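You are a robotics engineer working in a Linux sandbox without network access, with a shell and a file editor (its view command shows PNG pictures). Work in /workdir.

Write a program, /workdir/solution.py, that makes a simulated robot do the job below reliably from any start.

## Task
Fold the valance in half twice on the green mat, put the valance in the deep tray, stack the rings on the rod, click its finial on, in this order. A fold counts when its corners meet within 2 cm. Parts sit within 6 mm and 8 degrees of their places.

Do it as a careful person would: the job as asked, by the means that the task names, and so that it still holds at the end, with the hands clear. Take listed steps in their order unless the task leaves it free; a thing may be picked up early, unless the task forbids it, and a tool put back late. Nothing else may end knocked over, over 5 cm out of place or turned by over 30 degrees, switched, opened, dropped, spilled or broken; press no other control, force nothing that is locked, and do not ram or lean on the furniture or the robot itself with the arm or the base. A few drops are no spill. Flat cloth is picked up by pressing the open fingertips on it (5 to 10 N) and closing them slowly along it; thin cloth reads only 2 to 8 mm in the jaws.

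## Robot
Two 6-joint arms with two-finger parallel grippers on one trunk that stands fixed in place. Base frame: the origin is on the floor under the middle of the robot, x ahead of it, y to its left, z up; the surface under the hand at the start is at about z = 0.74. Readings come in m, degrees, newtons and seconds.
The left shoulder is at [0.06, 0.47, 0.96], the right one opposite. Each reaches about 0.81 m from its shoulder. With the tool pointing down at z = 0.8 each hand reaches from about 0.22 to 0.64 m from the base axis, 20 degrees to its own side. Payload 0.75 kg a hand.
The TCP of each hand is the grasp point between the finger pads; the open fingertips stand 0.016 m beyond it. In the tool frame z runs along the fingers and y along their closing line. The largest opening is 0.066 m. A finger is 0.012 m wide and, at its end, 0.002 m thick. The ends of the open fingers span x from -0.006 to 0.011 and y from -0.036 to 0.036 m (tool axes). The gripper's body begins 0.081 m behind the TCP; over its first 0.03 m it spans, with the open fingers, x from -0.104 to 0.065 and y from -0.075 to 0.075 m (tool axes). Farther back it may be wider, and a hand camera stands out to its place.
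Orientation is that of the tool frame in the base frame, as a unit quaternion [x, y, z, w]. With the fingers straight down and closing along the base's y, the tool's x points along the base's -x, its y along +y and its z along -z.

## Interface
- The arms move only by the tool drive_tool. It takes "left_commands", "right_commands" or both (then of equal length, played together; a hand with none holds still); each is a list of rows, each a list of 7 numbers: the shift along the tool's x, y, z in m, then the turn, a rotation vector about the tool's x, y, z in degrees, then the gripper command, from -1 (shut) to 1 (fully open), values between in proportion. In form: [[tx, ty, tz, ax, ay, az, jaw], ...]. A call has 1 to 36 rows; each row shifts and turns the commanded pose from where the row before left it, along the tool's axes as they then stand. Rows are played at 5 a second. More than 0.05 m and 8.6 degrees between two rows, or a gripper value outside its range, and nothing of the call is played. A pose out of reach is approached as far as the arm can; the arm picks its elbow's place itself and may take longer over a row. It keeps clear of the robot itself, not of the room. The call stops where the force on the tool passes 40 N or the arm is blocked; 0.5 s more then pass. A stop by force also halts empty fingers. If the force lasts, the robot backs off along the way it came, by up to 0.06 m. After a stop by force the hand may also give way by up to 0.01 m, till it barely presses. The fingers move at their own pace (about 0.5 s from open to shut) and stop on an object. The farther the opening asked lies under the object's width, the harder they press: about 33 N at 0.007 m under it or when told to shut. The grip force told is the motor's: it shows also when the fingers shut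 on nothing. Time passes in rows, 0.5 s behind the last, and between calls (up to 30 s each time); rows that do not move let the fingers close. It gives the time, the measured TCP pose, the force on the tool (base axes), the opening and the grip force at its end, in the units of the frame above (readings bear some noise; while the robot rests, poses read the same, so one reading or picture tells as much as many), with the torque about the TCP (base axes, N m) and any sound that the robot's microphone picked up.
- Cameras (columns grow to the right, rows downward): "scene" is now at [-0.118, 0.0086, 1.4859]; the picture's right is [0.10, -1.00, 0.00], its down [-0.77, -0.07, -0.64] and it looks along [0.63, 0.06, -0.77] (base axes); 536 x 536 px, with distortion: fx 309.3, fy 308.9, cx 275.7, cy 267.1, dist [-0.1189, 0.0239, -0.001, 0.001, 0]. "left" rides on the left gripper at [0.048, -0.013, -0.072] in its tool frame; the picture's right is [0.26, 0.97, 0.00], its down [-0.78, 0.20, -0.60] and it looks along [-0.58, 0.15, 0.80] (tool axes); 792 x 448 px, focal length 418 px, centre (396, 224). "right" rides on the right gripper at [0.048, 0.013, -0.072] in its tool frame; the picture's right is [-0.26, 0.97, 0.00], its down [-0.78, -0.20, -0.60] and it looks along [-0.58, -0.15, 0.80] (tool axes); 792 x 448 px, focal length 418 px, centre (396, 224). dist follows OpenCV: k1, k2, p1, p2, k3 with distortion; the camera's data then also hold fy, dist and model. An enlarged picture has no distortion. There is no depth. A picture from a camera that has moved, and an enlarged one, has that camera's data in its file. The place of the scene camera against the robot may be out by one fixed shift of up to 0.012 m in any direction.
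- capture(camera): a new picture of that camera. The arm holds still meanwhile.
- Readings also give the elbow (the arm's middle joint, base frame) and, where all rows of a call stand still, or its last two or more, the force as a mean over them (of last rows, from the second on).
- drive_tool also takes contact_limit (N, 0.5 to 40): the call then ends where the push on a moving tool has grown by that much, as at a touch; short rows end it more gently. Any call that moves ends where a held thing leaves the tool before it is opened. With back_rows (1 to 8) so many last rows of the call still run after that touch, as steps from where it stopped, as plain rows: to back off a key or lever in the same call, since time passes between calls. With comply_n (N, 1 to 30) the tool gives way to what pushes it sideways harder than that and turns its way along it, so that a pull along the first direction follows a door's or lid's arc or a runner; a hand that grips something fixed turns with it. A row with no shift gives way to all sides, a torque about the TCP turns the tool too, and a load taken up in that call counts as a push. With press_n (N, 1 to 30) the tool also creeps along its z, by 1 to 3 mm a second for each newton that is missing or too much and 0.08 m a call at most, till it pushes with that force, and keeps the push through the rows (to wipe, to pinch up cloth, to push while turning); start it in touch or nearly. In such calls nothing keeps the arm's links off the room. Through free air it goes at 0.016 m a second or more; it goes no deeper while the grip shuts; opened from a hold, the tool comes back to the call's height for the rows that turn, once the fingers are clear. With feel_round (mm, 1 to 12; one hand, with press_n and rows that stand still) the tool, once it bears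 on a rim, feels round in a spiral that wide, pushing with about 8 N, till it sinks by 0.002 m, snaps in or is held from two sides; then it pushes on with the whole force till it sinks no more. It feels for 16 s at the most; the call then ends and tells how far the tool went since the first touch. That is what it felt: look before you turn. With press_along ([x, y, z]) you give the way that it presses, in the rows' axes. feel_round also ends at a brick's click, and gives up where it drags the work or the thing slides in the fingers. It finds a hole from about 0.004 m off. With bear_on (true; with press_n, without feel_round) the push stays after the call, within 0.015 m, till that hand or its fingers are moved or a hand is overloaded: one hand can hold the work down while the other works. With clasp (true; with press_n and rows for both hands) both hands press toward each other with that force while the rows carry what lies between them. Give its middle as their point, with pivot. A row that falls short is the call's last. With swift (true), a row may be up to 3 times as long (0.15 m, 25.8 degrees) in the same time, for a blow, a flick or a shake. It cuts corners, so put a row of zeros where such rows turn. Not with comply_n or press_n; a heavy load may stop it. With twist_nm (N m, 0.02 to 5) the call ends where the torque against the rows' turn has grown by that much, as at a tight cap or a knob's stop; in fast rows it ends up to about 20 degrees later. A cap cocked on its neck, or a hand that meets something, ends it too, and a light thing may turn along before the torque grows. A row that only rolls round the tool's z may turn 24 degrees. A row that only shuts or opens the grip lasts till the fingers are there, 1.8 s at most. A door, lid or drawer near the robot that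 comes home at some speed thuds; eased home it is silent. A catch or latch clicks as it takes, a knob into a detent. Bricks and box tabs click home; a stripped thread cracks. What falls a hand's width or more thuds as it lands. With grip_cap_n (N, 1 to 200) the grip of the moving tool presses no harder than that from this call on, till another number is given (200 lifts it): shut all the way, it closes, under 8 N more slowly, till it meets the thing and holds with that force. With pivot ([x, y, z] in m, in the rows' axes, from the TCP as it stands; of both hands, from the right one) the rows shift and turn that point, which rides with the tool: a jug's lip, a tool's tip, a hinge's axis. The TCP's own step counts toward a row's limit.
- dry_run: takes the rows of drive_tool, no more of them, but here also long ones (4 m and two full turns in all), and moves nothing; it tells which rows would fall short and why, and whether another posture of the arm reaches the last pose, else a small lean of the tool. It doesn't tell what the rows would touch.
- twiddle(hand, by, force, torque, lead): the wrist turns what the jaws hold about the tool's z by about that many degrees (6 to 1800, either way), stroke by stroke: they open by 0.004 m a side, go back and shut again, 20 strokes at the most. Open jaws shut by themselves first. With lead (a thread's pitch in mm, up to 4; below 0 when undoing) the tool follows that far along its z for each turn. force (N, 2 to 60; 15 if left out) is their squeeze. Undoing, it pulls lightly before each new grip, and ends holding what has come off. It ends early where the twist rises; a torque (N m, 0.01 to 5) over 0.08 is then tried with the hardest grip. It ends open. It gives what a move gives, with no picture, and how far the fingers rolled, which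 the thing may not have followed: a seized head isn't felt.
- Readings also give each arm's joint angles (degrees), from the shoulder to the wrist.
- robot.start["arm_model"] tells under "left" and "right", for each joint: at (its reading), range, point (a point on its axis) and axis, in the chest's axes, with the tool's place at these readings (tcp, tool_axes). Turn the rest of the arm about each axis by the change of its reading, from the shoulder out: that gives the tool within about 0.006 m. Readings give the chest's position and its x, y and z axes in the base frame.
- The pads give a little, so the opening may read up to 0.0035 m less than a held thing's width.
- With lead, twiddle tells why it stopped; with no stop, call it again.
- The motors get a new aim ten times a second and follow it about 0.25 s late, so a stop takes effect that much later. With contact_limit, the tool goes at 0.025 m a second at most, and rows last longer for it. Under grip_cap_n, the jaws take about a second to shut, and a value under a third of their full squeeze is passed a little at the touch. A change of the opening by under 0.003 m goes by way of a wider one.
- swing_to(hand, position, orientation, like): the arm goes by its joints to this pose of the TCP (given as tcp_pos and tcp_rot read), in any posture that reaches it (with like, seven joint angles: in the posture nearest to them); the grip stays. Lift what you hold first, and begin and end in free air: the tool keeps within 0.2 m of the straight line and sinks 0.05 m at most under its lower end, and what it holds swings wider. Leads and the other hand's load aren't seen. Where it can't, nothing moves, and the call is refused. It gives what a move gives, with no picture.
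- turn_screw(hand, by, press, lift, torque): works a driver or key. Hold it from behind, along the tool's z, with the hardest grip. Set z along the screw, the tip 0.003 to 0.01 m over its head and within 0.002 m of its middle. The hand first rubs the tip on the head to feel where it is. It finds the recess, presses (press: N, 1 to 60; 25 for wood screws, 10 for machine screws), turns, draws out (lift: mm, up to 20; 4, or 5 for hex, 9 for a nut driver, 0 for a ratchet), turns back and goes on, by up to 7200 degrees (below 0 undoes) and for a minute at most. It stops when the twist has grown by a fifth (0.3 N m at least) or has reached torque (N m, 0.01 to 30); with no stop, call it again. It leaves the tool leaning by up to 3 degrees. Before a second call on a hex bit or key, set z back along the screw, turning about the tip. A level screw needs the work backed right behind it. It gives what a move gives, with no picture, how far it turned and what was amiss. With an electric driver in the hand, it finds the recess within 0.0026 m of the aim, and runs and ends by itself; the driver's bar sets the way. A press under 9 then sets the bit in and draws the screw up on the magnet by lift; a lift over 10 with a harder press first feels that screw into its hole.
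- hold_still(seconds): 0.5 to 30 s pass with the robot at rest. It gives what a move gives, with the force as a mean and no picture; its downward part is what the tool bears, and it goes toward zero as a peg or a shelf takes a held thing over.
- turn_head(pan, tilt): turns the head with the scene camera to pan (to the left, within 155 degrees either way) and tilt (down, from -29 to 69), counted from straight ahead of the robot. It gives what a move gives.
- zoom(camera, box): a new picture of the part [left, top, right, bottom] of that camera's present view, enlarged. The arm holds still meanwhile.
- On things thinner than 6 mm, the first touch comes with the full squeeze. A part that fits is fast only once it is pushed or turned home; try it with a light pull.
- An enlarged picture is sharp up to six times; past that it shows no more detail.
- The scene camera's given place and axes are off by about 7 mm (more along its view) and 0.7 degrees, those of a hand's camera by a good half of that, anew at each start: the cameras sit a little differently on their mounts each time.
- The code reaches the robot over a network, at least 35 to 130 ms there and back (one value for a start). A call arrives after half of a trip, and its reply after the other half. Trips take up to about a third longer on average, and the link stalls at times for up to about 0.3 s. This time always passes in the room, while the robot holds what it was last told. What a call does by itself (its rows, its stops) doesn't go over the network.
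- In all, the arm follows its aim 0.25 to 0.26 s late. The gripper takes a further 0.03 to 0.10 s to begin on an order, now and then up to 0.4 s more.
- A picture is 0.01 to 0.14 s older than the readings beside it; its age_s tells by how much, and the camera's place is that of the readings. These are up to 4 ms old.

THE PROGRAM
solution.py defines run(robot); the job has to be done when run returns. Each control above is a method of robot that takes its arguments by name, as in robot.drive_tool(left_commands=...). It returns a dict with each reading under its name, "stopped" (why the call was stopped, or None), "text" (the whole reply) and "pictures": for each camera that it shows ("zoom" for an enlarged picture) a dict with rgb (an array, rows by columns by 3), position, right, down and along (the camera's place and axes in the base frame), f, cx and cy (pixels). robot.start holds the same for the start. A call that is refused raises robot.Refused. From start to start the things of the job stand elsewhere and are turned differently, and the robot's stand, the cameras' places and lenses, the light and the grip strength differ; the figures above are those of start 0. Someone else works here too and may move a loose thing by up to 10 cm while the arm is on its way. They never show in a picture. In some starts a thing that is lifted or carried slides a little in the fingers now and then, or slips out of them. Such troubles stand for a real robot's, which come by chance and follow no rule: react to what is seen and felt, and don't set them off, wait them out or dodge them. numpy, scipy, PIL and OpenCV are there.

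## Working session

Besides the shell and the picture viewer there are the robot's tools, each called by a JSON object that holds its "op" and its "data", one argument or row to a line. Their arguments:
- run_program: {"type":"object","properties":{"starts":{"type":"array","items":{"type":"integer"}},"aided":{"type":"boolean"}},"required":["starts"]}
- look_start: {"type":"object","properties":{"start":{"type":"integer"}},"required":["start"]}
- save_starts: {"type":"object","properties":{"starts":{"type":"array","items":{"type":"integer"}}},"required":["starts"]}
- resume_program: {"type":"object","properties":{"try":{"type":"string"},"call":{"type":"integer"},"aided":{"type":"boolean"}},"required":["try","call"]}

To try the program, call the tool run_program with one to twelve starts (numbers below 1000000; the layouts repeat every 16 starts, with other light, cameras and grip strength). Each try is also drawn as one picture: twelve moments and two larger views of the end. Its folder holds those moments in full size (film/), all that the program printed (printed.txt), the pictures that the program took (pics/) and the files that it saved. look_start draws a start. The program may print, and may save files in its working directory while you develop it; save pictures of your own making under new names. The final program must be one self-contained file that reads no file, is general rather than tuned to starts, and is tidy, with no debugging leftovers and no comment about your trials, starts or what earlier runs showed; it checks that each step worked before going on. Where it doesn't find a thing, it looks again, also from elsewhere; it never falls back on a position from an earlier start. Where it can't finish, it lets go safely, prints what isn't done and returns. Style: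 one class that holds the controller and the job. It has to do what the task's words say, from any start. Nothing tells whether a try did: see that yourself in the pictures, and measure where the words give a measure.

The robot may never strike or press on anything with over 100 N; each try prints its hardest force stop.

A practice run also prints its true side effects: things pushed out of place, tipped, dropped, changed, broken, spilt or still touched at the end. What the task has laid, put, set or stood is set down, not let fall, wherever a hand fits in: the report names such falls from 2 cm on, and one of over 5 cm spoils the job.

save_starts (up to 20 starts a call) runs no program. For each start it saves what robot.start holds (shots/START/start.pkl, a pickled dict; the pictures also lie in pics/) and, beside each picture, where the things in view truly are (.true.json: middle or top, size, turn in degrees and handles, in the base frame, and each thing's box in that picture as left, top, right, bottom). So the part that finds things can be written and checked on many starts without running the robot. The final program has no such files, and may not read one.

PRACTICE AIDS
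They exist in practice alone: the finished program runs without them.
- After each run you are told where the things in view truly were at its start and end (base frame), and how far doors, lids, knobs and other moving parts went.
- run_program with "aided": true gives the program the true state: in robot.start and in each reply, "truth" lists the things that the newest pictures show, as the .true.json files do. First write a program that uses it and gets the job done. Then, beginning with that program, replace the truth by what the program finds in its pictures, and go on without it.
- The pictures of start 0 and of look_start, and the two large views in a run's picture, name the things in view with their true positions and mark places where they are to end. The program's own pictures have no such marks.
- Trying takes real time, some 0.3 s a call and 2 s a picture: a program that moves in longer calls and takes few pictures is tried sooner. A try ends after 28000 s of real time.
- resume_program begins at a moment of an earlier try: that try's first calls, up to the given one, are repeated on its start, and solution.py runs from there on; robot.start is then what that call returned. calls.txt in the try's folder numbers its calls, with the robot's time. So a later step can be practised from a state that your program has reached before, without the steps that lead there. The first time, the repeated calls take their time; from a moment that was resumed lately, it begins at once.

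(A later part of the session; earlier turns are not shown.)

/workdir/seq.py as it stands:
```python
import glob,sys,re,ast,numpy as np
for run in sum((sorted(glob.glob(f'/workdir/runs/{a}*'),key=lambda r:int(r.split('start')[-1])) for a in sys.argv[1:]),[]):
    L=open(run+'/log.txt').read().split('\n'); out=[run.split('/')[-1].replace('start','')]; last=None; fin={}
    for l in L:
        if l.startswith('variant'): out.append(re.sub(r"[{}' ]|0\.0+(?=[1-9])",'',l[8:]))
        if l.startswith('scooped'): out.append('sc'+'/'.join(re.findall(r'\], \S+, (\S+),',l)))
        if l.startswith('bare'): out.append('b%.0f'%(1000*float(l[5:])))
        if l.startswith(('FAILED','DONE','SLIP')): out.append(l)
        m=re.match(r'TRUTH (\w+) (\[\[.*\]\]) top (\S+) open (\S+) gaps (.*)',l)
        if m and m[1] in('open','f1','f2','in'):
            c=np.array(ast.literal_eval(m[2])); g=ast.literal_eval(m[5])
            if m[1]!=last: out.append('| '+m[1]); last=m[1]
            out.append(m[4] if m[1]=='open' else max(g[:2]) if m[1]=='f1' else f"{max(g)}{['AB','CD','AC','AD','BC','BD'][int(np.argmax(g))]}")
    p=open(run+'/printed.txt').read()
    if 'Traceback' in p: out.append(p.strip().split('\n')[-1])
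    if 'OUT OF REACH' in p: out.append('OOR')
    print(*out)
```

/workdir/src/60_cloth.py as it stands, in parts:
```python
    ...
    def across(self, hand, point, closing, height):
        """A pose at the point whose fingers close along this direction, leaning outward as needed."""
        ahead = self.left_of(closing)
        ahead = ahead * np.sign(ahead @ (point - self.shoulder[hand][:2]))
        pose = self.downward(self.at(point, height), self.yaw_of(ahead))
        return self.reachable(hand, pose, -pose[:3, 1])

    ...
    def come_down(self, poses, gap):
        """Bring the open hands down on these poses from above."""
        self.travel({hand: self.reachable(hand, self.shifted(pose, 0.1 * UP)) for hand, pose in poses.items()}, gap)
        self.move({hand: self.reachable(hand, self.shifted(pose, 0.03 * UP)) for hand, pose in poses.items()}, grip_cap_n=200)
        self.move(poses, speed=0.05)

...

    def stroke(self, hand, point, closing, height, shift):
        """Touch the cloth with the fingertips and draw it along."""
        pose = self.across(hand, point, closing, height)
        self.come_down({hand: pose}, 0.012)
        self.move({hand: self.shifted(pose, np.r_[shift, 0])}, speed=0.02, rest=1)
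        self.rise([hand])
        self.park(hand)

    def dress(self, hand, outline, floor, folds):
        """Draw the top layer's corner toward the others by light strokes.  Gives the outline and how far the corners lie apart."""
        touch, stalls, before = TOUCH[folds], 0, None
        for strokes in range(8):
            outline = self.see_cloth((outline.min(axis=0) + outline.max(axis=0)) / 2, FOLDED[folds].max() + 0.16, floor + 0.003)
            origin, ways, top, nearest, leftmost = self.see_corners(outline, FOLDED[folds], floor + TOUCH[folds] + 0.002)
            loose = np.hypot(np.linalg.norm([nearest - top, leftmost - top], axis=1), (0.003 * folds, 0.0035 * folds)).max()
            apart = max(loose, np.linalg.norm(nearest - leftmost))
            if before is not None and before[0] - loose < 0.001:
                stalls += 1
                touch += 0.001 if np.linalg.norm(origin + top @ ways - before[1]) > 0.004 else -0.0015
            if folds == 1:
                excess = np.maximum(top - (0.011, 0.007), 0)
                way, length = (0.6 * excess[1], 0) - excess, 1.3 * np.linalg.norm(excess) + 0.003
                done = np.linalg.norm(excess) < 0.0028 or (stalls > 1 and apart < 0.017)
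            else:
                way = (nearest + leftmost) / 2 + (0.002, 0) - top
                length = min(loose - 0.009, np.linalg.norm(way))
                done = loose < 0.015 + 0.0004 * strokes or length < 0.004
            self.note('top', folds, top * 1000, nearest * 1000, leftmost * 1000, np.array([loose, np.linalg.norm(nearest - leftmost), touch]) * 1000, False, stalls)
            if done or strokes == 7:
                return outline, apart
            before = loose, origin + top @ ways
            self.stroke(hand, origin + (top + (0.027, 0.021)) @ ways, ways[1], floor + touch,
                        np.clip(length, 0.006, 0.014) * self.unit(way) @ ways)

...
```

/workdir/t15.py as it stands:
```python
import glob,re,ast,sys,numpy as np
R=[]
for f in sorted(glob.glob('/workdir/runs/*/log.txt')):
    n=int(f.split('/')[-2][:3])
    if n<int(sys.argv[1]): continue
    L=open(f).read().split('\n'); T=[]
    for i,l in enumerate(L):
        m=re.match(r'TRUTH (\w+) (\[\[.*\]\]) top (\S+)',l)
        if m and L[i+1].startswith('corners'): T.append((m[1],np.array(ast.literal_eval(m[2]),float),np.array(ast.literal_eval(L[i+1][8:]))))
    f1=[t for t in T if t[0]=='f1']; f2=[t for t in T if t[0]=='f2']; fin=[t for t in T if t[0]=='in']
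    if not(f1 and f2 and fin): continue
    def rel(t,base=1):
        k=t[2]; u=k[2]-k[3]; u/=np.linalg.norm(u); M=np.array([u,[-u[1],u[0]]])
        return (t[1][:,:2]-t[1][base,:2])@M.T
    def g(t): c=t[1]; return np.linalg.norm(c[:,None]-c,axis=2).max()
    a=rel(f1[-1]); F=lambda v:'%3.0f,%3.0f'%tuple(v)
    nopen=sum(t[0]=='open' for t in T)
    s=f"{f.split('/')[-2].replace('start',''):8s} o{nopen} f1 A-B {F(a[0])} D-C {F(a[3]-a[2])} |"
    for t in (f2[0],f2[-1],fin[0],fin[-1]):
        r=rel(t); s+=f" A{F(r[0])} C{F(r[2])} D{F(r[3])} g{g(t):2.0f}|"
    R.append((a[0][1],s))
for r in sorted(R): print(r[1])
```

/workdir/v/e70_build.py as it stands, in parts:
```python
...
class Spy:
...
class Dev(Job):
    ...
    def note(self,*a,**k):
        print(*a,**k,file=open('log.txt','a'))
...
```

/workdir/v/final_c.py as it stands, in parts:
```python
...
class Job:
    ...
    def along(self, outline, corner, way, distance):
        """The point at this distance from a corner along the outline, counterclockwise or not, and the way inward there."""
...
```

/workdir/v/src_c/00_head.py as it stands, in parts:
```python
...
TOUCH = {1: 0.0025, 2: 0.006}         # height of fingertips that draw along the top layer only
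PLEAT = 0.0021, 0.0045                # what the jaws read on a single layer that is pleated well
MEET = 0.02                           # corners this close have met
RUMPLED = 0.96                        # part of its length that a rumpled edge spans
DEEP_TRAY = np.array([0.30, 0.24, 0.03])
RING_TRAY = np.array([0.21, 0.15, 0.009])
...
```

```bash
cd /workdir && python3 - <<'EOF'
p='src/60_cloth.py'; s=open(p).read()
def sub(a,b):
    global s
    assert s.count(a)==1,a
    s=s.replace(a,b)
sub('''    def stroke(self, hand, point, closing, height, shift):
        """Touch the cloth with the fingertips and draw it along."""
        pose = self.across(hand, point, closing, height)
        self.come_down({hand: pose}, 0.012)
''','''    def stroke(self, hand, point, closing, height, shift, gap=0.012):
        """Touch the cloth with the fingertips and draw it along."""
        pose = self.across(hand, point, closing, height)
        self.come_down({hand: pose}, gap)
''')
sub('''        """Draw the top layer's corner toward the others by light strokes.  Gives the outline and how far the corners lie apart."""
        touch, stalls, before = TOUCH[folds], 0, None
        for strokes in range(8):
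''','''        """Draw the upper corners toward the lowest by strokes.  Gives the outline and how far the corners lie apart.

        A light stroke moves the top layer alone; a firm one moves the layer whose left edge shows beside it.
        """
        touch, stalls, firm, before = TOUCH[folds], 0, 0, None
        for strokes in range(10):
''')
sub('''            apart = max(loose, np.linalg.norm(nearest - leftmost))
''','''            spread, behind = np.linalg.norm(nearest - leftmost), leftmost[0] - nearest[0]
            apart = max(loose, spread)
            if folds == 2 and firm < 2 and strokes < 7 and spread > WIDE and behind > 0.008:
                self.note('firm', top * 1000, nearest * 1000, leftmost * 1000)
                self.stroke(hand, origin + (leftmost + (0.022, 0.005)) @ ways, ways[1], floor - 0.001,
                            (-min(behind + 0.001, 0.014), 0.003) @ ways, gap=0.001)
                firm, before = firm + 1, None
                continue
''')
sub('''                done = loose < 0.015 + 0.0004 * strokes or length < 0.004
''','''                done = loose < 0.015 + 0.0004 * (strokes - firm) or length < 0.004
''')
sub('''            if done or strokes == 7:
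''','''            if done or strokes - firm == 7:
''')
open(p,'w').write(s)
p='src/00_head.py'; s=open(p).read()
sub('''MEET = 0.02                           # corners this close have met
''','''MEET = 0.02                           # corners this close have met
WIDE = 0.0165                         # lower corners this far apart are drawn together
''')
open(p,'w').write(s)
EOF
cat > cloth2.py <<'EOF'
WIDE=0.0135
class T(Dev):
    def stack_rings(self): pass
    def click_finial(self): pass
    def return_tray(self): pass
def run(robot):
    T(Spy(robot)).run()
EOF
./mk.sh cloth2.py
```

```text
(no output)
```

{"op": "run_program", "data": {
  "starts": [473,476,479,483,477,481,472,440],
  "aided": true
}}

```text
start 473: the program ran to its end; ended at 225 s after 135 calls; force stops 0; side effects: none; picture: runs/139_start473/film.png
truly, at the start (base frame, m): valance middle [0.434, 0.011, 0.746], its own corners [[0.379, -0.011, 0.742], [0.331, -0.235, 0.745], [0.425, 0.037, 0.754], [0.553, 0.255, 0.742]], 60% lying open; green mat top [0.612, 0.019, 0.74], turned -90.0 degrees; order tray top [0.433, -0.38, 0.745], turned -98.0 degrees; curtain ring rod middle [0.514, 0.314, 0.785], turned -89.0 degrees; curtain ring middle [0.412, 0.452, 0.745], turned -120.0 degrees; curtain ring middle [0.328, 0.283, 0.75], turned 123.0 degrees; curtain ring middle [0.358, 0.569, 0.745], turned 171.0 degrees; curtain ring middle [0.52, 0.408, 0.745], turned -6.0 degrees; curtain ring middle [0.613, 0.26, 0.745], turned -108.0 degrees; ball finial middle [0.257, 0.308, 0.76], turned -91.0 degrees; curtain ring tray middle [0.341, 0.322, 0.744], turned -94.0 degrees
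truly, at the end (base frame, m): valance middle [0.387, -0.152, 0.749], its own corners [[0.258, -0.084, 0.746], [0.267, -0.084, 0.749], [0.265, -0.075, 0.751], [0.268, -0.077, 0.752]], 27% lying open; green mat top [0.612, 0.019, 0.74], turned -90.0 degrees; order tray top [0.389, -0.145, 0.745], turned -91.0 degrees; curtain ring rod middle [0.514, 0.314, 0.785], turned -89.0 degrees; curtain ring middle [0.412, 0.452, 0.745], turned -120.0 degrees; curtain ring middle [0.328, 0.283, 0.75], turned 123.0 degrees; curtain ring middle [0.358, 0.569, 0.745], turned 171.0 degrees; curtain ring middle [0.52, 0.408, 0.745], turned -6.0 degrees; curtain ring middle [0.613, 0.26, 0.745], turned -108.0 degrees; ball finial middle [0.257, 0.308, 0.76], turned -91.0 degrees; curtain ring tray middle [0.341, 0.322, 0.744], turned -94.0 degrees; bobbin case middle [0.35, -0.62, 0.747], turned -90.0 degrees; hem guide middle [0.275, -0.664, 0.748], turned -90.0 degrees; bobbin cover middle [0.445, -0.625, 0.758], turned -90.0 degrees; wound bobbin middle [0.35, -0.69, 0.746], turned -90.0 degrees; thread guide post middle [0.51, -0.62, 0.766], turned -90.0 degrees

start 476: the program ran to its end; ended at 281 s after 164 calls; force stops 0; side effects: none; picture: runs/139_start476/film.png
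truly, at the start (base frame, m): valance middle [0.434, 0.012, 0.746], its own corners [[0.379, -0.011, 0.742], [0.331, -0.234, 0.745], [0.425, 0.038, 0.754], [0.553, 0.255, 0.742]], 60% lying open; green mat top [0.612, 0.019, 0.74], turned -90.0 degrees; order tray top [0.443, -0.374, 0.745], turned -93.0 degrees; curtain ring rod middle [0.563, 0.403, 0.785], turned -23.0 degrees; curtain ring middle [0.339, 0.377, 0.75], turned -72.0 degrees; curtain ring middle [0.37, 0.544, 0.745], turned -168.0 degrees; curtain ring middle [0.493, 0.272, 0.745], turned -88.0 degrees; curtain ring middle [0.275, 0.366, 0.75], turned 33.0 degrees; curtain ring middle [0.32, 0.465, 0.745], turned 135.0 degrees; ball finial middle [0.408, 0.304, 0.76], turned -81.0 degrees; curtain ring tray middle [0.331, 0.327, 0.744], turned -81.0 degrees; deep tray middle [0.443, -0.374, 0.755], turned -93.0 degrees
truly, at the end (base frame, m): valance middle [0.392, -0.125, 0.749], its own corners [[0.273, -0.039, 0.746], [0.273, -0.057, 0.748], [0.268, -0.05, 0.751], [0.276, -0.051, 0.755]], 26% lying open; green mat top [0.612, 0.019, 0.74], turned -90.0 degrees; order tray top [0.395, -0.128, 0.745], turned -90.0 degrees; curtain ring rod middle [0.563, 0.403, 0.785], turned -23.0 degrees; curtain ring middle [0.339, 0.377, 0.75], turned -72.0 degrees; curtain ring middle [0.37, 0.544, 0.745], turned -168.0 degrees; curtain ring middle [0.493, 0.272, 0.745], turned -88.0 degrees; curtain ring middle [0.275, 0.366, 0.75], turned 33.0 degrees; curtain ring middle [0.32, 0.465, 0.745], turned 135.0 degrees; ball finial middle [0.408, 0.304, 0.76], turned -81.0 degrees; curtain ring tray middle [0.331, 0.327, 0.744], turned -81.0 degrees; bobbin case middle [0.35, -0.62, 0.747], turned -90.0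 degrees; hem guide middle [0.275, -0.664, 0.748], turned -90.0 degrees; bobbin cover middle [0.445, -0.625, 0.758], turned -90.0 degrees; wound bobbin middle [0.35, -0.69, 0.746], turned -90.0 degrees; thread guide post middle [0.51, -0.62, 0.766], turned -90.0 degrees

start 479: the program ran to its end; ended at 247 s after 136 calls; force stops 0; side effects: none; picture: runs/139_start479/film.png
truly, at the start (base frame, m): valance middle [0.415, 0.013, 0.746], its own corners [[0.36, -0.009, 0.742], [0.313, -0.233, 0.745], [0.407, 0.04, 0.755], [0.532, 0.258, 0.742]], 60% lying open; green mat top [0.612, 0.019, 0.74], turned -90.0 degrees; order tray top [0.387, -0.39, 0.745], turned -88.0 degrees; curtain ring rod middle [0.521, 0.307, 0.785], turned -87.0 degrees; curtain ring middle [0.317, 0.298, 0.75], turned -21.0 degrees; curtain ring middle [0.247, 0.295, 0.75], turned -88.0 degrees; curtain ring middle [0.382, 0.31, 0.75], turned -12.0 degrees; curtain ring middle [0.479, 0.386, 0.745], turned -172.0 degrees; curtain ring middle [0.613, 0.345, 0.745], turned 119.0 degrees; ball finial middle [0.379, 0.488, 0.755], turned -105.0 degrees; curtain ring tray middle [0.315, 0.333, 0.744], turned -88.0 degrees; deep tray middle [0.387, -0.39, 0.755], turned -88.0 degrees
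truly, at the end (base frame, m): valance middle [0.407, -0.151, 0.749], its own corners [[0.285, -0.072, 0.747], [0.292, -0.072, 0.749], [0.287, -0.068, 0.751], [0.289, -0.08, 0.754]], 27% lying open; green mat top [0.612, 0.019, 0.74], turned -90.0 degrees; order tray top [0.407, -0.15, 0.745], turned -91.0 degrees; curtain ring rod middle [0.521, 0.307, 0.785], turned -87.0 degrees; curtain ring middle [0.317, 0.298, 0.75], turned -21.0 degrees; curtain ring middle [0.247, 0.295, 0.75], turned -88.0 degrees; curtain ring middle [0.382, 0.31, 0.75], turned -12.0 degrees; curtain ring middle [0.479, 0.386, 0.745], turned -172.0 degrees; curtain ring middle [0.613, 0.345, 0.745], turned 119.0 degrees; ball finial middle [0.379, 0.488, 0.755], turned -105.0 degrees; curtain ring tray middle [0.315, 0.333, 0.744], turned -88.0 degrees; bobbin case middle [0.35, -0.62, 0.747], turned -90.0 degrees; hem guide middle [0.275, -0.664, 0.748], turned -90.0 degrees; bobbin cover middle [0.445, -0.625, 0.758], turned -90.0 degrees; wound bobbin middle [0.35, -0.69, 0.746], turned -90.0 degrees; thread guide post middle [0.51, -0.62, 0.766], turned -90.0 degrees

start 483: the program ran to its end; ended at 232 s after 132 calls; force stops 0; side effects: none; picture: runs/139_start483/film.png
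truly, at the start (base frame, m): valance middle [0.434, 0.011, 0.746], its own corners [[0.379, -0.011, 0.742], [0.331, -0.235, 0.745], [0.425, 0.037, 0.754], [0.553, 0.255, 0.742]], 60% lying open; green mat top [0.612, 0.019, 0.74], turned -90.0 degrees; curtain ring rod middle [0.578, 0.329, 0.785], turned 2.0 degrees; curtain ring middle [0.475, 0.334, 0.745], turned -103.0 degrees; curtain ring middle [0.293, 0.354, 0.75], turned -135.0 degrees; curtain ring middle [0.377, 0.345, 0.75], turned 83.0 degrees; curtain ring middle [0.345, 0.507, 0.745], turned -121.0 degrees; curtain ring middle [0.486, 0.406, 0.745], turned -55.0 degrees; ball finial middle [0.347, 0.269, 0.76], turned -165.0 degrees; curtain ring tray middle [0.328, 0.318, 0.744], turned -85.0 degrees; deep tray middle [0.405, -0.377, 0.755], turned -94.0 degrees
truly, at the end (base frame, m): valance middle [0.401, -0.143, 0.748], its own corners [[0.276, -0.071, 0.746], [0.282, -0.067, 0.749], [0.281, -0.058, 0.751], [0.284, -0.07, 0.753]], 26% lying open; green mat top [0.612, 0.019, 0.74], turned -90.0 degrees; order tray top [0.404, -0.147, 0.745], turned -90.0 degrees; curtain ring rod middle [0.578, 0.329, 0.785], turned 2.0 degrees; curtain ring middle [0.475, 0.334, 0.745], turned -103.0 degrees; curtain ring middle [0.293, 0.354, 0.75], turned -135.0 degrees; curtain ring middle [0.377, 0.345, 0.75], turned 83.0 degrees; curtain ring middle [0.345, 0.507, 0.745], turned -121.0 degrees; curtain ring middle [0.486, 0.406, 0.745], turned -55.0 degrees; ball finial middle [0.347, 0.269, 0.76], turned -165.0 degrees; curtain ring tray middle [0.328, 0.318, 0.744], turned -85.0 degrees; bobbin case middle [0.35, -0.62, 0.747], turned -90.0 degrees; hem guide middle [0.275, -0.664, 0.748],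 turned -90.0 degrees; bobbin cover middle [0.445, -0.625, 0.758], turned -90.0 degrees; wound bobbin middle [0.35, -0.69, 0.746], turned -90.0 degrees; thread guide post middle [0.51, -0.62, 0.766], turned -90.0 degrees

start 477: the program ran to its end; ended at 219 s after 125 calls; force stops 0; side effects: none; picture: runs/139_start477/film.png
truly, at the start (base frame, m): valance middle [0.433, 0.112, 0.746], its own corners [[0.379, 0.089, 0.742], [0.331, -0.134, 0.745], [0.425, 0.138, 0.754], [0.553, 0.355, 0.742]], 60% lying open; green mat top [0.612, 0.119, 0.74], turned -90.0 degrees; order tray top [0.385, -0.279, 0.745], turned -94.0 degrees; curtain ring rod middle [0.517, 0.483, 0.785], turned -1.0 degrees; curtain ring middle [0.392, 0.601, 0.745], turned 141.0 degrees; curtain ring middle [0.273, 0.375, 0.75], turned -85.0 degrees; curtain ring middle [0.422, 0.373, 0.75], turned 163.0 degrees; curtain ring middle [0.622, 0.488, 0.745], turned -118.0 degrees; curtain ring middle [0.531, 0.392, 0.745], turned -131.0 degrees; ball finial middle [0.282, 0.553, 0.755], turned -98.0 degrees; curtain ring tray middle [0.34, 0.416, 0.744], turned -85.0 degrees; deep tray middle [0.385, -0.279, 0.755], turned -94.0 degrees
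truly, at the end (base frame, m): valance middle [0.395, -0.146, 0.748], its own corners [[0.274, -0.062, 0.746], [0.284, -0.062, 0.749], [0.284, -0.057, 0.751], [0.283, -0.069, 0.753]], 27% lying open; green mat top [0.612, 0.119, 0.74], turned -90.0 degrees; order tray top [0.39, -0.145, 0.745], turned -91.0 degrees; curtain ring rod middle [0.517, 0.483, 0.785], turned -1.0 degrees; curtain ring middle [0.392, 0.601, 0.745], turned 141.0 degrees; curtain ring middle [0.273, 0.375, 0.75], turned -85.0 degrees; curtain ring middle [0.422, 0.373, 0.75], turned 163.0 degrees; curtain ring middle [0.622, 0.488, 0.745], turned -118.0 degrees; curtain ring middle [0.531, 0.392, 0.745], turned -131.0 degrees; ball finial middle [0.282, 0.553, 0.755], turned -98.0 degrees; hem guide middle [0.275, -0.564, 0.748], turned -90.0 degrees; curtain ring tray middle [0.34, 0.416, 0.744], turned -85.0 degrees; bobbin case middle [0.35, -0.52, 0.747], turned -90.0 degrees; wound bobbin middle [0.35, -0.59, 0.746], turned -90.0 degrees; bobbin cover middle [0.445, -0.525, 0.758], turned -90.0 degrees; guide thumb nut middle [0.27, -0.655, 0.745], turned -90.0 degrees

start 481: the program ran to its end; ended at 131 s after 74 calls; force stops 0; side effects: none; picture: runs/139_start481/film.png
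truly, at the start (base frame, m): valance middle [0.434, 0.011, 0.746], its own corners [[0.379, -0.011, 0.742], [0.331, -0.235, 0.745], [0.425, 0.037, 0.754], [0.553, 0.255, 0.742]], 60% lying open; green mat top [0.612, 0.019, 0.74], turned -90.0 degrees; order tray top [0.424, -0.368, 0.745], turned -87.0 degrees; curtain ring rod middle [0.518, 0.31, 0.785], turned -88.0 degrees; curtain ring middle [0.314, 0.291, 0.75], turned 15.0 degrees; curtain ring middle [0.425, 0.269, 0.75], turned -77.0 degrees; curtain ring middle [0.403, 0.347, 0.75], turned -133.0 degrees; curtain ring middle [0.417, 0.468, 0.745], turned -103.0 degrees; curtain ring middle [0.626, 0.293, 0.745], turned 119.0 degrees; ball finial middle [0.306, 0.545, 0.755], turned 1.0 degrees; curtain ring tray middle [0.35, 0.316, 0.744], turned -91.0 degrees; deep tray middle [0.424, -0.368, 0.755], turned -87.0 degrees
truly, at the end (base frame, m): valance middle [0.566, 0.048, 0.753], its own corners [[0.678, -0.093, 0.778], [0.386, 0.143, 0.742], [0.702, 0.206, 0.755], [0.443, 0.016, 0.751]], 34% lying open; green mat top [0.612, 0.019, 0.74], turned -90.0 degrees; order tray top [0.424, -0.368, 0.745], turned -87.0 degrees; curtain ring rod middle [0.518, 0.31, 0.785], turned -88.0 degrees; curtain ring middle [0.314, 0.291, 0.75], turned 15.0 degrees; curtain ring middle [0.425, 0.269, 0.75], turned -77.0 degrees; curtain ring middle [0.403, 0.347, 0.75], turned -133.0 degrees; curtain ring middle [0.417, 0.468, 0.745], turned -103.0 degrees; curtain ring middle [0.626, 0.293, 0.745], turned 119.0 degrees; ball finial middle [0.306, 0.545, 0.755], turned 1.0 degrees; curtain ring tray middle [0.35, 0.316, 0.744], turned -91.0 degrees; deep tray middle [0.424, -0.368, 0.755], turned -87.0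 degrees; bobbin case middle [0.35, -0.62, 0.747], turned -90.0 degrees; hem guide middle [0.275, -0.664, 0.748], turned -90.0 degrees; bobbin cover middle [0.445, -0.625, 0.758], turned -90.0 degrees; wound bobbin middle [0.35, -0.69, 0.746], turned -90.0 degrees
Not done: fold the valance twice, put the valance in the deep tray, stack the rings on the rod, click the finial on (the valance lies in a heap).

start 472: the program ran to its end; ended at 240 s after 143 calls; force stops 0; side effects: none; picture: runs/139_start472/film.png
truly, at the start (base frame, m): valance middle [0.434, 0.011, 0.746], its own corners [[0.379, -0.011, 0.742], [0.331, -0.235, 0.745], [0.425, 0.037, 0.754], [0.553, 0.255, 0.742]], 60% lying open; green mat top [0.612, 0.019, 0.74], turned -90.0 degrees; order tray top [0.408, -0.383, 0.745], turned -94.0 degrees; curtain ring rod middle [0.54, 0.323, 0.785], turned 154.0 degrees; curtain ring middle [0.257, 0.482, 0.745], turned 117.0 degrees; curtain ring middle [0.287, 0.323, 0.75], turned -134.0 degrees; curtain ring middle [0.357, 0.378, 0.75], turned -92.0 degrees; curtain ring middle [0.295, 0.394, 0.75], turned -119.0 degrees; curtain ring middle [0.587, 0.468, 0.745], turned -23.0 degrees; ball finial middle [0.404, 0.302, 0.76], turned -78.0 degrees; curtain ring tray middle [0.354, 0.343, 0.744], turned -92.0 degrees; deep tray middle [0.408, -0.383, 0.755], turned -94.0 degrees
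truly, at the end (base frame, m): valance middle [0.405, -0.142, 0.749], its own corners [[0.289, -0.049, 0.746], [0.29, -0.065, 0.75], [0.292, -0.056, 0.75], [0.295, -0.062, 0.755]], 26% lying open; green mat top [0.612, 0.019, 0.74], turned -90.0 degrees; order tray top [0.399, -0.141, 0.745], turned -91.0 degrees; curtain ring rod middle [0.54, 0.323, 0.785], turned 154.0 degrees; curtain ring middle [0.257, 0.482, 0.745], turned 117.0 degrees; curtain ring middle [0.287, 0.323, 0.75], turned -134.0 degrees; curtain ring middle [0.357, 0.378, 0.75], turned -92.0 degrees; curtain ring middle [0.295, 0.394, 0.75], turned -119.0 degrees; curtain ring middle [0.587, 0.468, 0.745], turned -23.0 degrees; ball finial middle [0.404, 0.302, 0.76], turned -78.0 degrees; curtain ring tray middle [0.354, 0.343, 0.744], turned -92.0 degrees; bobbin case middle [0.35, -0.62, 0.747], turned -90.0 degrees; hem guide middle [0.275, -0.664, 0.748], turned -90.0 degrees; bobbin cover middle [0.445, -0.625, 0.758], turned -90.0 degrees; wound bobbin middle [0.35, -0.69, 0.746], turned -90.0 degrees; thread guide post middle [0.51, -0.62, 0.766], turned -90.0 degrees

start 440: the program ran to its end; ended at 289 s after 171 calls; force stops 0; side effects: none; picture: runs/139_start440/film.png
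truly, at the start (base frame, m): valance middle [0.434, 0.011, 0.746], its own corners [[0.379, -0.011, 0.742], [0.331, -0.235, 0.745], [0.425, 0.037, 0.754], [0.553, 0.255, 0.742]], 60% lying open; green mat top [0.612, 0.019, 0.74], turned -90.0 degrees; order tray top [0.408, -0.383, 0.745], turned -94.0 degrees; curtain ring rod middle [0.54, 0.323, 0.785], turned 154.0 degrees; curtain ring middle [0.257, 0.482, 0.745], turned 117.0 degrees; curtain ring middle [0.287, 0.323, 0.75], turned -134.0 degrees; curtain ring middle [0.357, 0.378, 0.75], turned -92.0 degrees; curtain ring middle [0.295, 0.394, 0.75], turned -119.0 degrees; curtain ring middle [0.587, 0.468, 0.745], turned -23.0 degrees; ball finial middle [0.404, 0.302, 0.76], turned -78.0 degrees; curtain ring tray middle [0.354, 0.343, 0.744], turned -92.0 degrees; deep tray middle [0.408, -0.383, 0.755], turned -94.0 degrees
truly, at the end (base frame, m): valance middle [0.402, -0.143, 0.749], its own corners [[0.284, -0.058, 0.746], [0.286, -0.071, 0.751], [0.287, -0.056, 0.75], [0.286, -0.071, 0.755]], 25% lying open; green mat top [0.612, 0.019, 0.74], turned -90.0 degrees; order tray top [0.402, -0.145, 0.745], turned -91.0 degrees; curtain ring rod middle [0.54, 0.323, 0.785], turned 154.0 degrees; curtain ring middle [0.257, 0.482, 0.745], turned 117.0 degrees; curtain ring middle [0.287, 0.323, 0.75], turned -134.0 degrees; curtain ring middle [0.357, 0.378, 0.75], turned -92.0 degrees; curtain ring middle [0.295, 0.394, 0.75], turned -119.0 degrees; curtain ring middle [0.587, 0.468, 0.745], turned -23.0 degrees; ball finial middle [0.404, 0.302, 0.76], turned -78.0 degrees; curtain ring tray middle [0.354, 0.343, 0.744], turned -92.0 degrees; bobbin case middle [0.35, -0.62, 0.747], turned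 -90.0 degrees; hem guide middle [0.275, -0.664, 0.748], turned -90.0 degrees; bobbin cover middle [0.445, -0.625, 0.758], turned -90.0 degrees; wound bobbin middle [0.35, -0.69, 0.746], turned -90.0 degrees; thread guide post middle [0.51, -0.62, 0.766], turned -90.0 degrees
```

```bash
cd /workdir && cp v/final_b.py solution.py; python3 seq.py 139; python3 t15.py 139; grep -h -B2 -A1 "^firm" runs/139_*/log.txt | grep -v "^corners\|^--" | cut -c1-140
```

```text
139_440 | open 0.6 0.96 | f1 18 18 14 14 15 b12 | f2 29AD 29AD 28AD 28AD 27AD 26AD 24AD 23AD 22AD 22AD sc5.9/4.3 | in 28AD 28AD 26AD 16CD DONE
139_472 | open 0.6 0.93 | f1 16 16 15 15 b11 | f2 26AD 26AD 18AD 18AD 17AD 15AD 15AD sc4.6/6.0 | in 24AD 24AD 18AD 17AB DONE
139_473 | open 0.6 0.93 | f1 16 16 14 14 9 b12 | f2 23AD 23AD 18AD 15AC 15AC sc6.2/4.2 | in 21AD 21AD 14AD DONE
139_476 | open 0.6 0.93 | f1 16 16 12 b13 | f2 26AD 26AD 20AD 20AD 20AD 20AD 20AD 19AD 20AD 20AD sc5.1/6.4 | in 28AD 28AD 20AD 19AD 18AB DONE
139_477 | open 0.6 0.91 | f1 17 17 10 b12 | f2 21AD 21AD 15AD 15AD sc6.9/4.6 | in 22AD 22AD 16AD 13AD DONE
139_479 | open 0.6 0.98 | f1 19 19 18 10 b12 | f2 20AD 20AD 20AD 14AD 14AD sc8.6/5.9 | in 17CD 17CD 15AD 16CD 13CD DONE
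139_481 | open 0.6 0.91 0.54 0.34 FAILED the valance lies in a heap
139_483 | open 0.6 0.92 | f1 19 19 12 11 b14 | f2 18AD 18AD 13AC 13AC sc9.7/4.3 | in 19AC 19AC 17CD 16CD 15AC DONE
139_440  o2 f1 A-B  -3,-10 D-C  -1,-14 | A -0, 11 C -4,  2 D -7,-16 g29| A -0, 11 C -2,  7 D -3, -9 g22| A -0, 17 C -2,  8 D -4, -9 g28| A -2, 13 C  1, 15 D  0,  0 g16|
139_472  o2 f1 A-B  -2,-10 D-C  -3,-14 | A  2, 10 C -4,  4 D -5,-14 g26| A  3, 10 C -2,  6 D  1, -2 g15| A -1, 16 C  3,  8 D  2, -7 g24| A -2, 16 C  2,  9 D  5,  3 g17|
139_476  o2 f1 A-B  -6, -9 D-C   1,-11 | A  2, 13 C -4,  4 D -2,-12 g26| A  3, 13 C -4,  7 D -1, -4 g20| A  1, 18 C -5,  8 D -3, -9 g28| A  1, 18 C -5,  7 D  3,  6 g18|
139_473  o2 f1 A-B  -6, -6 D-C   2, -8 | A-10, -6 C -6,  7 D  7,  4 g23| A-10, -6 C -6,  6 D -3, -1 g15| A-10,  1 C -0, 10 D  9,  6 g21| A -9,  1 C -1,  9 D  2,  7 g14|
139_479  o2 f1 A-B  -7, -5 D-C   1, -9 | A-10, -4 C -4,  3 D  6, -0 g20| A-10, -4 C -5,  3 D  0,  0 g14| A-11,  0 C  0,  6 D -0,-11 g17| A -7,  0 C -5,  4 D -3, -8 g13|
139_477  o2 f1 A-B  -6, -5 D-C   5, -8 | A -9, -9 C -7,  1 D  7, -2 g21| A -8, -9 C -8,  0 D  2, -4 g15| A-11, -0 C -1,  5 D  3,-15 g22| A-10, -0 C -0,  5 D -1, -7 g13|
139_483  o2 f1 A-B  -7, -4 D-C   7, -7 | A -6, -5 C -4,  6 D  7,  3 g18| A -6, -5 C -4,  6 D -0, -2 g13| A-10, -4 C  2, 10 D  5, -5 g19| A -6, -4 C -1,  9 D  2, -3 g15|
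TRUTH in [[269, -83, 6], [279, -83, 9], [278, -73, 11], [287, -76, 15]] top 0.767 open 0.27 gaps [10, 10, 14, 21, 10, 12]
firm [21.9  1.2] [1.6 6.9] [13.4 -1. ]
TRUTH in [[266, -85, 6], [275, -85, 9], [273, -76, 11], [276, -78, 12]] top 0.763 open 0.27 gaps [9, 4, 12, 14, 9, 8]
TRUTH f2 [[264, 178, 2], [274, 182, 4], [270, 185, 5], [280, 182, 14]] top 0.767 open 0.27 gaps [11, 14, 10, 20, 5, 12]
firm [19.8  3.1] [ 1.6 10.5] [10.1 -1. ]
TRUTH f2 [[261, 173, 1], [271, 178, 3], [266, 181, 5], [276, 178, 13]] top 0.766 open 0.27 gaps [11, 13, 10, 20, 6, 11]
TRUTH in [[282, -70, 7], [293, -70, 8], [293, -64, 10], [294, -77, 13]] top 0.769 open 0.26 gaps [11, 13, 13, 15, 6, 9]
firm [13.7 11.2] [2.1 5.9] [14.1 -1. ]
TRUTH in [[281, -71, 7], [288, -71, 8], [282, -67, 10], [285, -82, 13]] top 0.77 open 0.27 gaps [7, 16, 5, 13, 7, 12]
TRUTH in [[280, -68, 6], [290, -64, 8], [292, -54, 10], [295, -69, 14]] top 0.766 open 0.27 gaps [11, 16, 19, 17, 10, 9]
firm [18. 13.] [ 2. 15.] [15. -1.]
TRUTH in [[277, -70, 6], [284, -66, 9], [285, -56, 10], [289, -72, 13]] top 0.765 open 0.27 gaps [9, 17, 17, 14, 10, 9]
firm [13.8 13.2] [ 1. 13.] [10.1 -1. ]
TRUTH in [[273, -73, 6], [279, -69, 9], [278, -60, 10], [283, -75, 13]] top 0.764 open 0.27 gaps [8, 16, 14, 12, 9, 8]
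```

```bash
cd /workdir && cut -c1-250 runs/139_start481/log.txt; cat mont.py
```

```text
CHECKPOINT calibrate call 20 t 16.7
lane 0.035 0.25
CHECKPOINT choose_lane call 22 t 16.7
TRUTH open [[376, -15, 2], [328, -239, 5], [422, 33, 14], [550, 251, 2]] top 0.766 open 0.6 gaps [229, 253, 68, 318, 288, 538]
corners [[329.0, -241.0], [619.0, 5.0], [548.0, 250.0], [259.0, 35.0]]
CHECKPOINT foldsNone call 23 t 16.7
pinched #28 t=34 [('l', [449.0, -2.0, 3.0], 0.4, 0.0, 26.0), ('r', [352.0, -205.0, 2.0], 9.4, 2.6, 7.3)]
pinched #35 t=44 [('l', [451.0, -4.0, 3.0], 2.8, 3.4, 6.0)]
TRUTH open [[258, -126, 1], [733, -124, 5], [665, 204, 5], [311, 210, 1]] top 0.761 open 0.91 gaps [475, 354, 524, 340, 335, 538]
corners [[257.0, -126.0], [729.0, -129.0], [720.0, 202.0], [305.0, 218.0]]
CHECKPOINT folds0 call 44 t 65.1
pinched #49 t=76 [('l', [545.0, 195.0, 0.0], 6.8, 2.6, 8.6), ('r', [499.0, -118.0, 2.0], 5.6, 2.6, 8.2)]
TRUTH open [[294, -179, 1], [268, -116, 1], [305, 235, 4], [243, 167, 1]] top 0.758 open 0.54 gaps [68, 92, 414, 350, 353, 284]
corners [[292.0, -178.0], [509.0, -142.0], [514.0, 213.0], [305.0, 233.0]]
CHECKPOINT foldsNone_57 call 57 t 97.0
pinched #62 t=108 [('l', [327.0, 202.0, 1.0], 4.5, 2.6, 7.9), ('r', [317.0, -150.0, 2.0], 6.1, 2.4, 8.3)]
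TRUTH open [[675, -97, 38], [383, 139, 2], [699, 202, 15], [440, 12, 11]] top 0.789 open 0.34 gaps [377, 321, 301, 260, 322, 139]
corners [[472.0, -18.0], [711.0, -109.0], [686.0, 180.0], [383.0, 138.0]]
CHECKPOINT foldsNone_71 call 71 t 127.8
FAILED the valance lies in a heap
import cv2,glob,sys,numpy as np
fs=[]
for a in sys.argv[2:]:
    run,_,sl=a.partition(':')
    g=sorted(glob.glob(f'runs/{run}/s*_cloth.png'))
    fs+=[g[int(i)] for i in sl.split(',')] if sl else g
S=int(sys.argv[1]); n=max(1,1600//S)
ims=[cv2.resize(cv2.imread(f),(S,S)) for f in fs]
while len(ims)%n: ims.append(np.zeros_like(ims[0]))
cv2.imwrite('v/t.png',np.vstack([np.hstack(ims[i:i+n]) for i in range(0,len(ims),n)]))
```

```bash
cd /workdir && python3 mont.py 400 139_start481; python3 -c "
from PIL import Image; print(Image.open('v/t.png').size)"
```

```text
(1600, 400)
```

View /workdir/v/t.png

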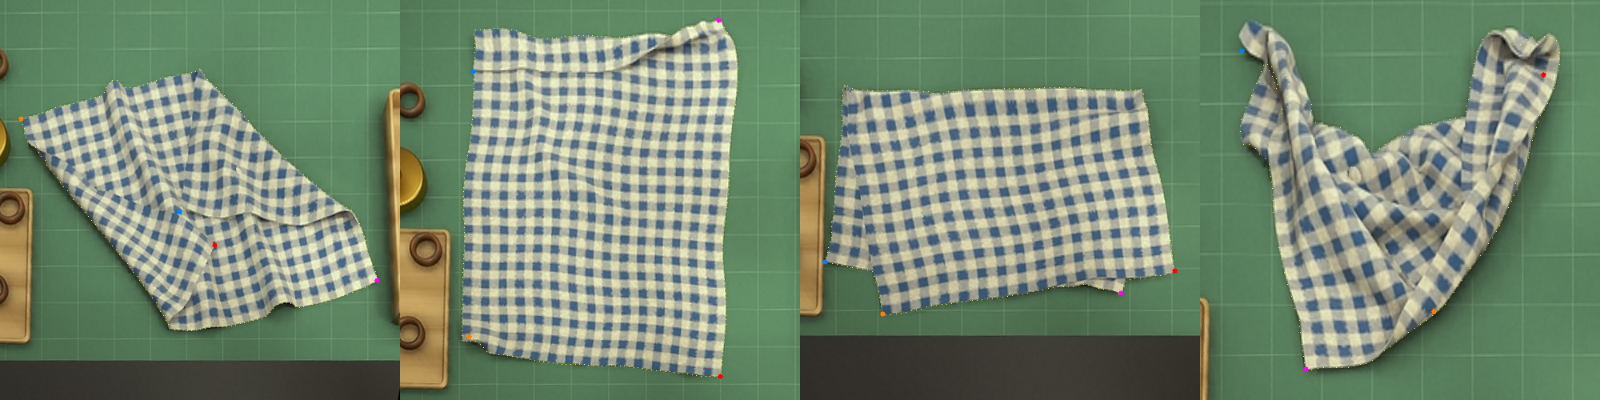

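```bash
cd /workdir && cat > t19.py <<'EOF'
import glob,re,ast,sys,numpy as np
R=[]
for f in sorted(glob.glob('/workdir/runs/*/log.txt')):
    n=int(f.split('/')[-2][:3])
    if n<int(sys.argv[1]): continue
    L=open(f).read().split('\n'); T=[]; pin=[]
    for i,l in enumerate(L):
        m=re.match(r'TRUTH (\w+) (\[\[.*\]\]) top (\S+) open (\S+)',l)
        if m and L[i+1].startswith('corners'): T.append((m[1],np.array(ast.literal_eval(m[2]),float)[:,:2],np.array(ast.literal_eval(L[i+1][8:])),L[i+2],float(m[4]),pin)); pin=[]
        if l.startswith('pinched'): pin+=[(h[0],h[3]) for h in ast.literal_eval(l[l.index('[('):])]
    for a,b in zip(T,T[1:]):
        if 'folds0' in a[3] and b[4]<0.6:
            k=a[2]; u=(k[1]-k[0]+k[2]-k[3]); u/=np.linalg.norm(u); s=np.linalg.norm(np.roll(k,-1,0)-k,axis=1); c=b[1]
            R.append(((k[3]-k[0])@u,f.split('/')[-2].replace('start',''),(k[2]-k[1])@u,s[0],s[2],s[3],a[4],*(c[0]-c[1]),*(c[3]-c[2]),' '.join('%s%.1f'%p for p in a[5])))
R.sort()
print(len(R))
for i,r in enumerate(R):
    if i<4 or i>len(R)-22 or i%6==0: print('%3.0f %s far %3.0f | right %3.0f left %3.0f near %3.0f %.2f | AB %3.0f,%3.0f DC %3.0f,%3.0f | %s'%r)
A=np.array([[r[0],r[2],r[8],r[10]] for r in R]); print(np.corrcoef(A.T).round(2))
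EOF
python3 t19.py 68
```

```text
89
 -3 075_308 far -18 | right 446 left 431 near 349 0.92 | AB -21,-10 DC -14,-14 | l2.6 r2.6
  4 109_442 far  23 | right 458 left 477 near 349 0.98 | AB  -4,-11 DC  -2,-14 | l2.4 r2.4
  5 119_468 far  -2 | right 458 left 451 near 351 0.95 | AB   4,-14 DC  -5,-17 | l2.5 r2.5
  8 109_444 far   6 | right 442 left 440 near 350 0.91 | AB  -7, -9 DC  -5,-14 | l7.3 r2.4
  9 075_313 far -16 | right 462 left 437 near 349 0.93 | AB  -2,-10 DC  -2,-12 | l2.3 r2.6
 11 119_460 far   0 | right 462 left 451 near 348 0.96 | AB  -3,-10 DC  -1,-15 | l2.4 r2.4
 12 122_465 far -12 | right 465 left 441 near 345 0.94 | AB  -7,-13 DC  -8,-15 | l2.2 r2.5
 13 129_438 far  37 | right 465 left 489 near 348 0.97 | AB  -2,-14 DC  -7,-18 | l2.0 r2.7
 13 119_465 far -25 | right 468 left 430 near 349 0.92 | AB  -2,-15 DC  -5,-18 | l2.5 r2.5
 14 139_472 far -21 | right 475 left 440 near 347 0.93 | AB  -2,-12 DC  -4,-15 | l2.2 r2.7
 14 139_440 far  33 | right 463 left 482 near 350 0.96 | AB  -2,-14 DC  -5,-17 | l2.2 r2.5
 15 122_461 far -12 | right 468 left 441 near 347 0.93 | AB  -4,-16 DC  -3,-15 | l2.6 r2.6
 16 099_435 far -20 | right 473 left 437 near 349 0.93 | AB  -2,-11 DC  -4,-16 | l2.4 r2.5
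 16 075_310 far   0 | right 466 left 450 near 347 0.94 | AB  -2,-13 DC   0,-15 | l2.4 r2.6
 17 129_469 far -34 | right 473 left 422 near 349 0.92 | AB  -2,-12 DC  -4,-15 | l2.0 r2.7
 17 075_311 far -21 | right 468 left 430 near 348 0.91 | AB  -1,-13 DC  -2,-17 | l2.6 r2.6
 17 129_440 far -28 | right 468 left 423 near 350 0.91 | AB  -2,-12 DC  -6,-17 | l2.2 r2.5
 17 090_416 far  16 | right 446 left 445 near 346 0.90 | AB  -2,-18 DC   0,-18 | l2.5 r2.5
 18 122_462 far -19 | right 477 left 440 near 347 0.92 | AB  -3,-12 DC  -2,-16 | l2.4 r2.7
 18 075_314 far  -2 | right 464 left 444 near 347 0.92 | AB  -3,-12 DC   1,-15 | l2.5 r2.6
 18 129_465 far  11 | right 449 left 441 near 350 0.89 | AB  -7,-14 DC  -2,-15 | l2.2 r2.5
 18 109_447 far -12 | right 469 left 438 near 349 0.92 | AB  -6,-12 DC  -2,-16 | l2.4 r2.7
 19 119_470 far  -4 | right 465 left 443 near 348 0.90 | AB  -1,-13 DC  -4,-18 | l2.0 r2.5
 19 090_414 far  -7 | right 466 left 440 near 349 0.92 | AB  -2,-15 DC  -2,-16 | l2.3 r2.5
 19 129_416 far -16 | right 476 left 441 near 346 0.92 | AB  -4,-12 DC  -2,-16 | l2.5 r2.5
 20 090_419 far -14 | right 474 left 440 near 349 0.92 | AB  -2,-12 DC  -1,-15 | l2.5 r2.7
 21 122_470 far  -3 | right 468 left 444 near 347 0.90 | AB  -1,-15 DC  -5,-18 | l2.5 r2.5
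 21 139_479 far  33 | right 468 left 480 near 347 0.98 | AB  -1,-14 DC  -4,-18 | l2.3 r2.6
 22 122_469 far -24 | right 482 left 435 near 348 0.90 | AB  -4,-13 DC  -3,-17 | l2.0 r2.3
 24 109_438 far  -7 | right 471 left 440 near 348 0.91 | AB  -3,-15 DC  -3,-19 | l2.4 r2.4
 27 090_412 far   8 | right 444 left 425 near 345 0.89 | AB   0,-32 DC -35,-37 | l2.5 r2.7
 28 099_431 far  12 | right 457 left 441 near 348 0.90 | AB  -2,-16 DC  -6,-19 | l2.4 r2.6
 31 099_424 far   9 | right 460 left 438 near 349 0.89 | AB  -1,-17 DC  -3,-20 | l2.2 r2.6
 32 075_315 far  11 | right 454 left 433 near 350 0.88 | AB   0,-15 DC  -1,-18 | l2.4 r2.7
 41 139_481 far -16 | right 472 left 415 near 347 0.91 | AB  26,-63 DC -62,-68 | l0.0 r2.6 l3.4
 43 075_307 far -11 | right 478 left 425 near 350 0.86 | AB  -3,-20 DC  -2,-20 | l2.5 r9.4
[[ 1.   -0.06 -0.57 -0.56]
 [-0.06  1.    0.02  0.  ]
 [-0.57  0.02  1.    0.95]
 [-0.56  0.    0.95  1.  ]]
```

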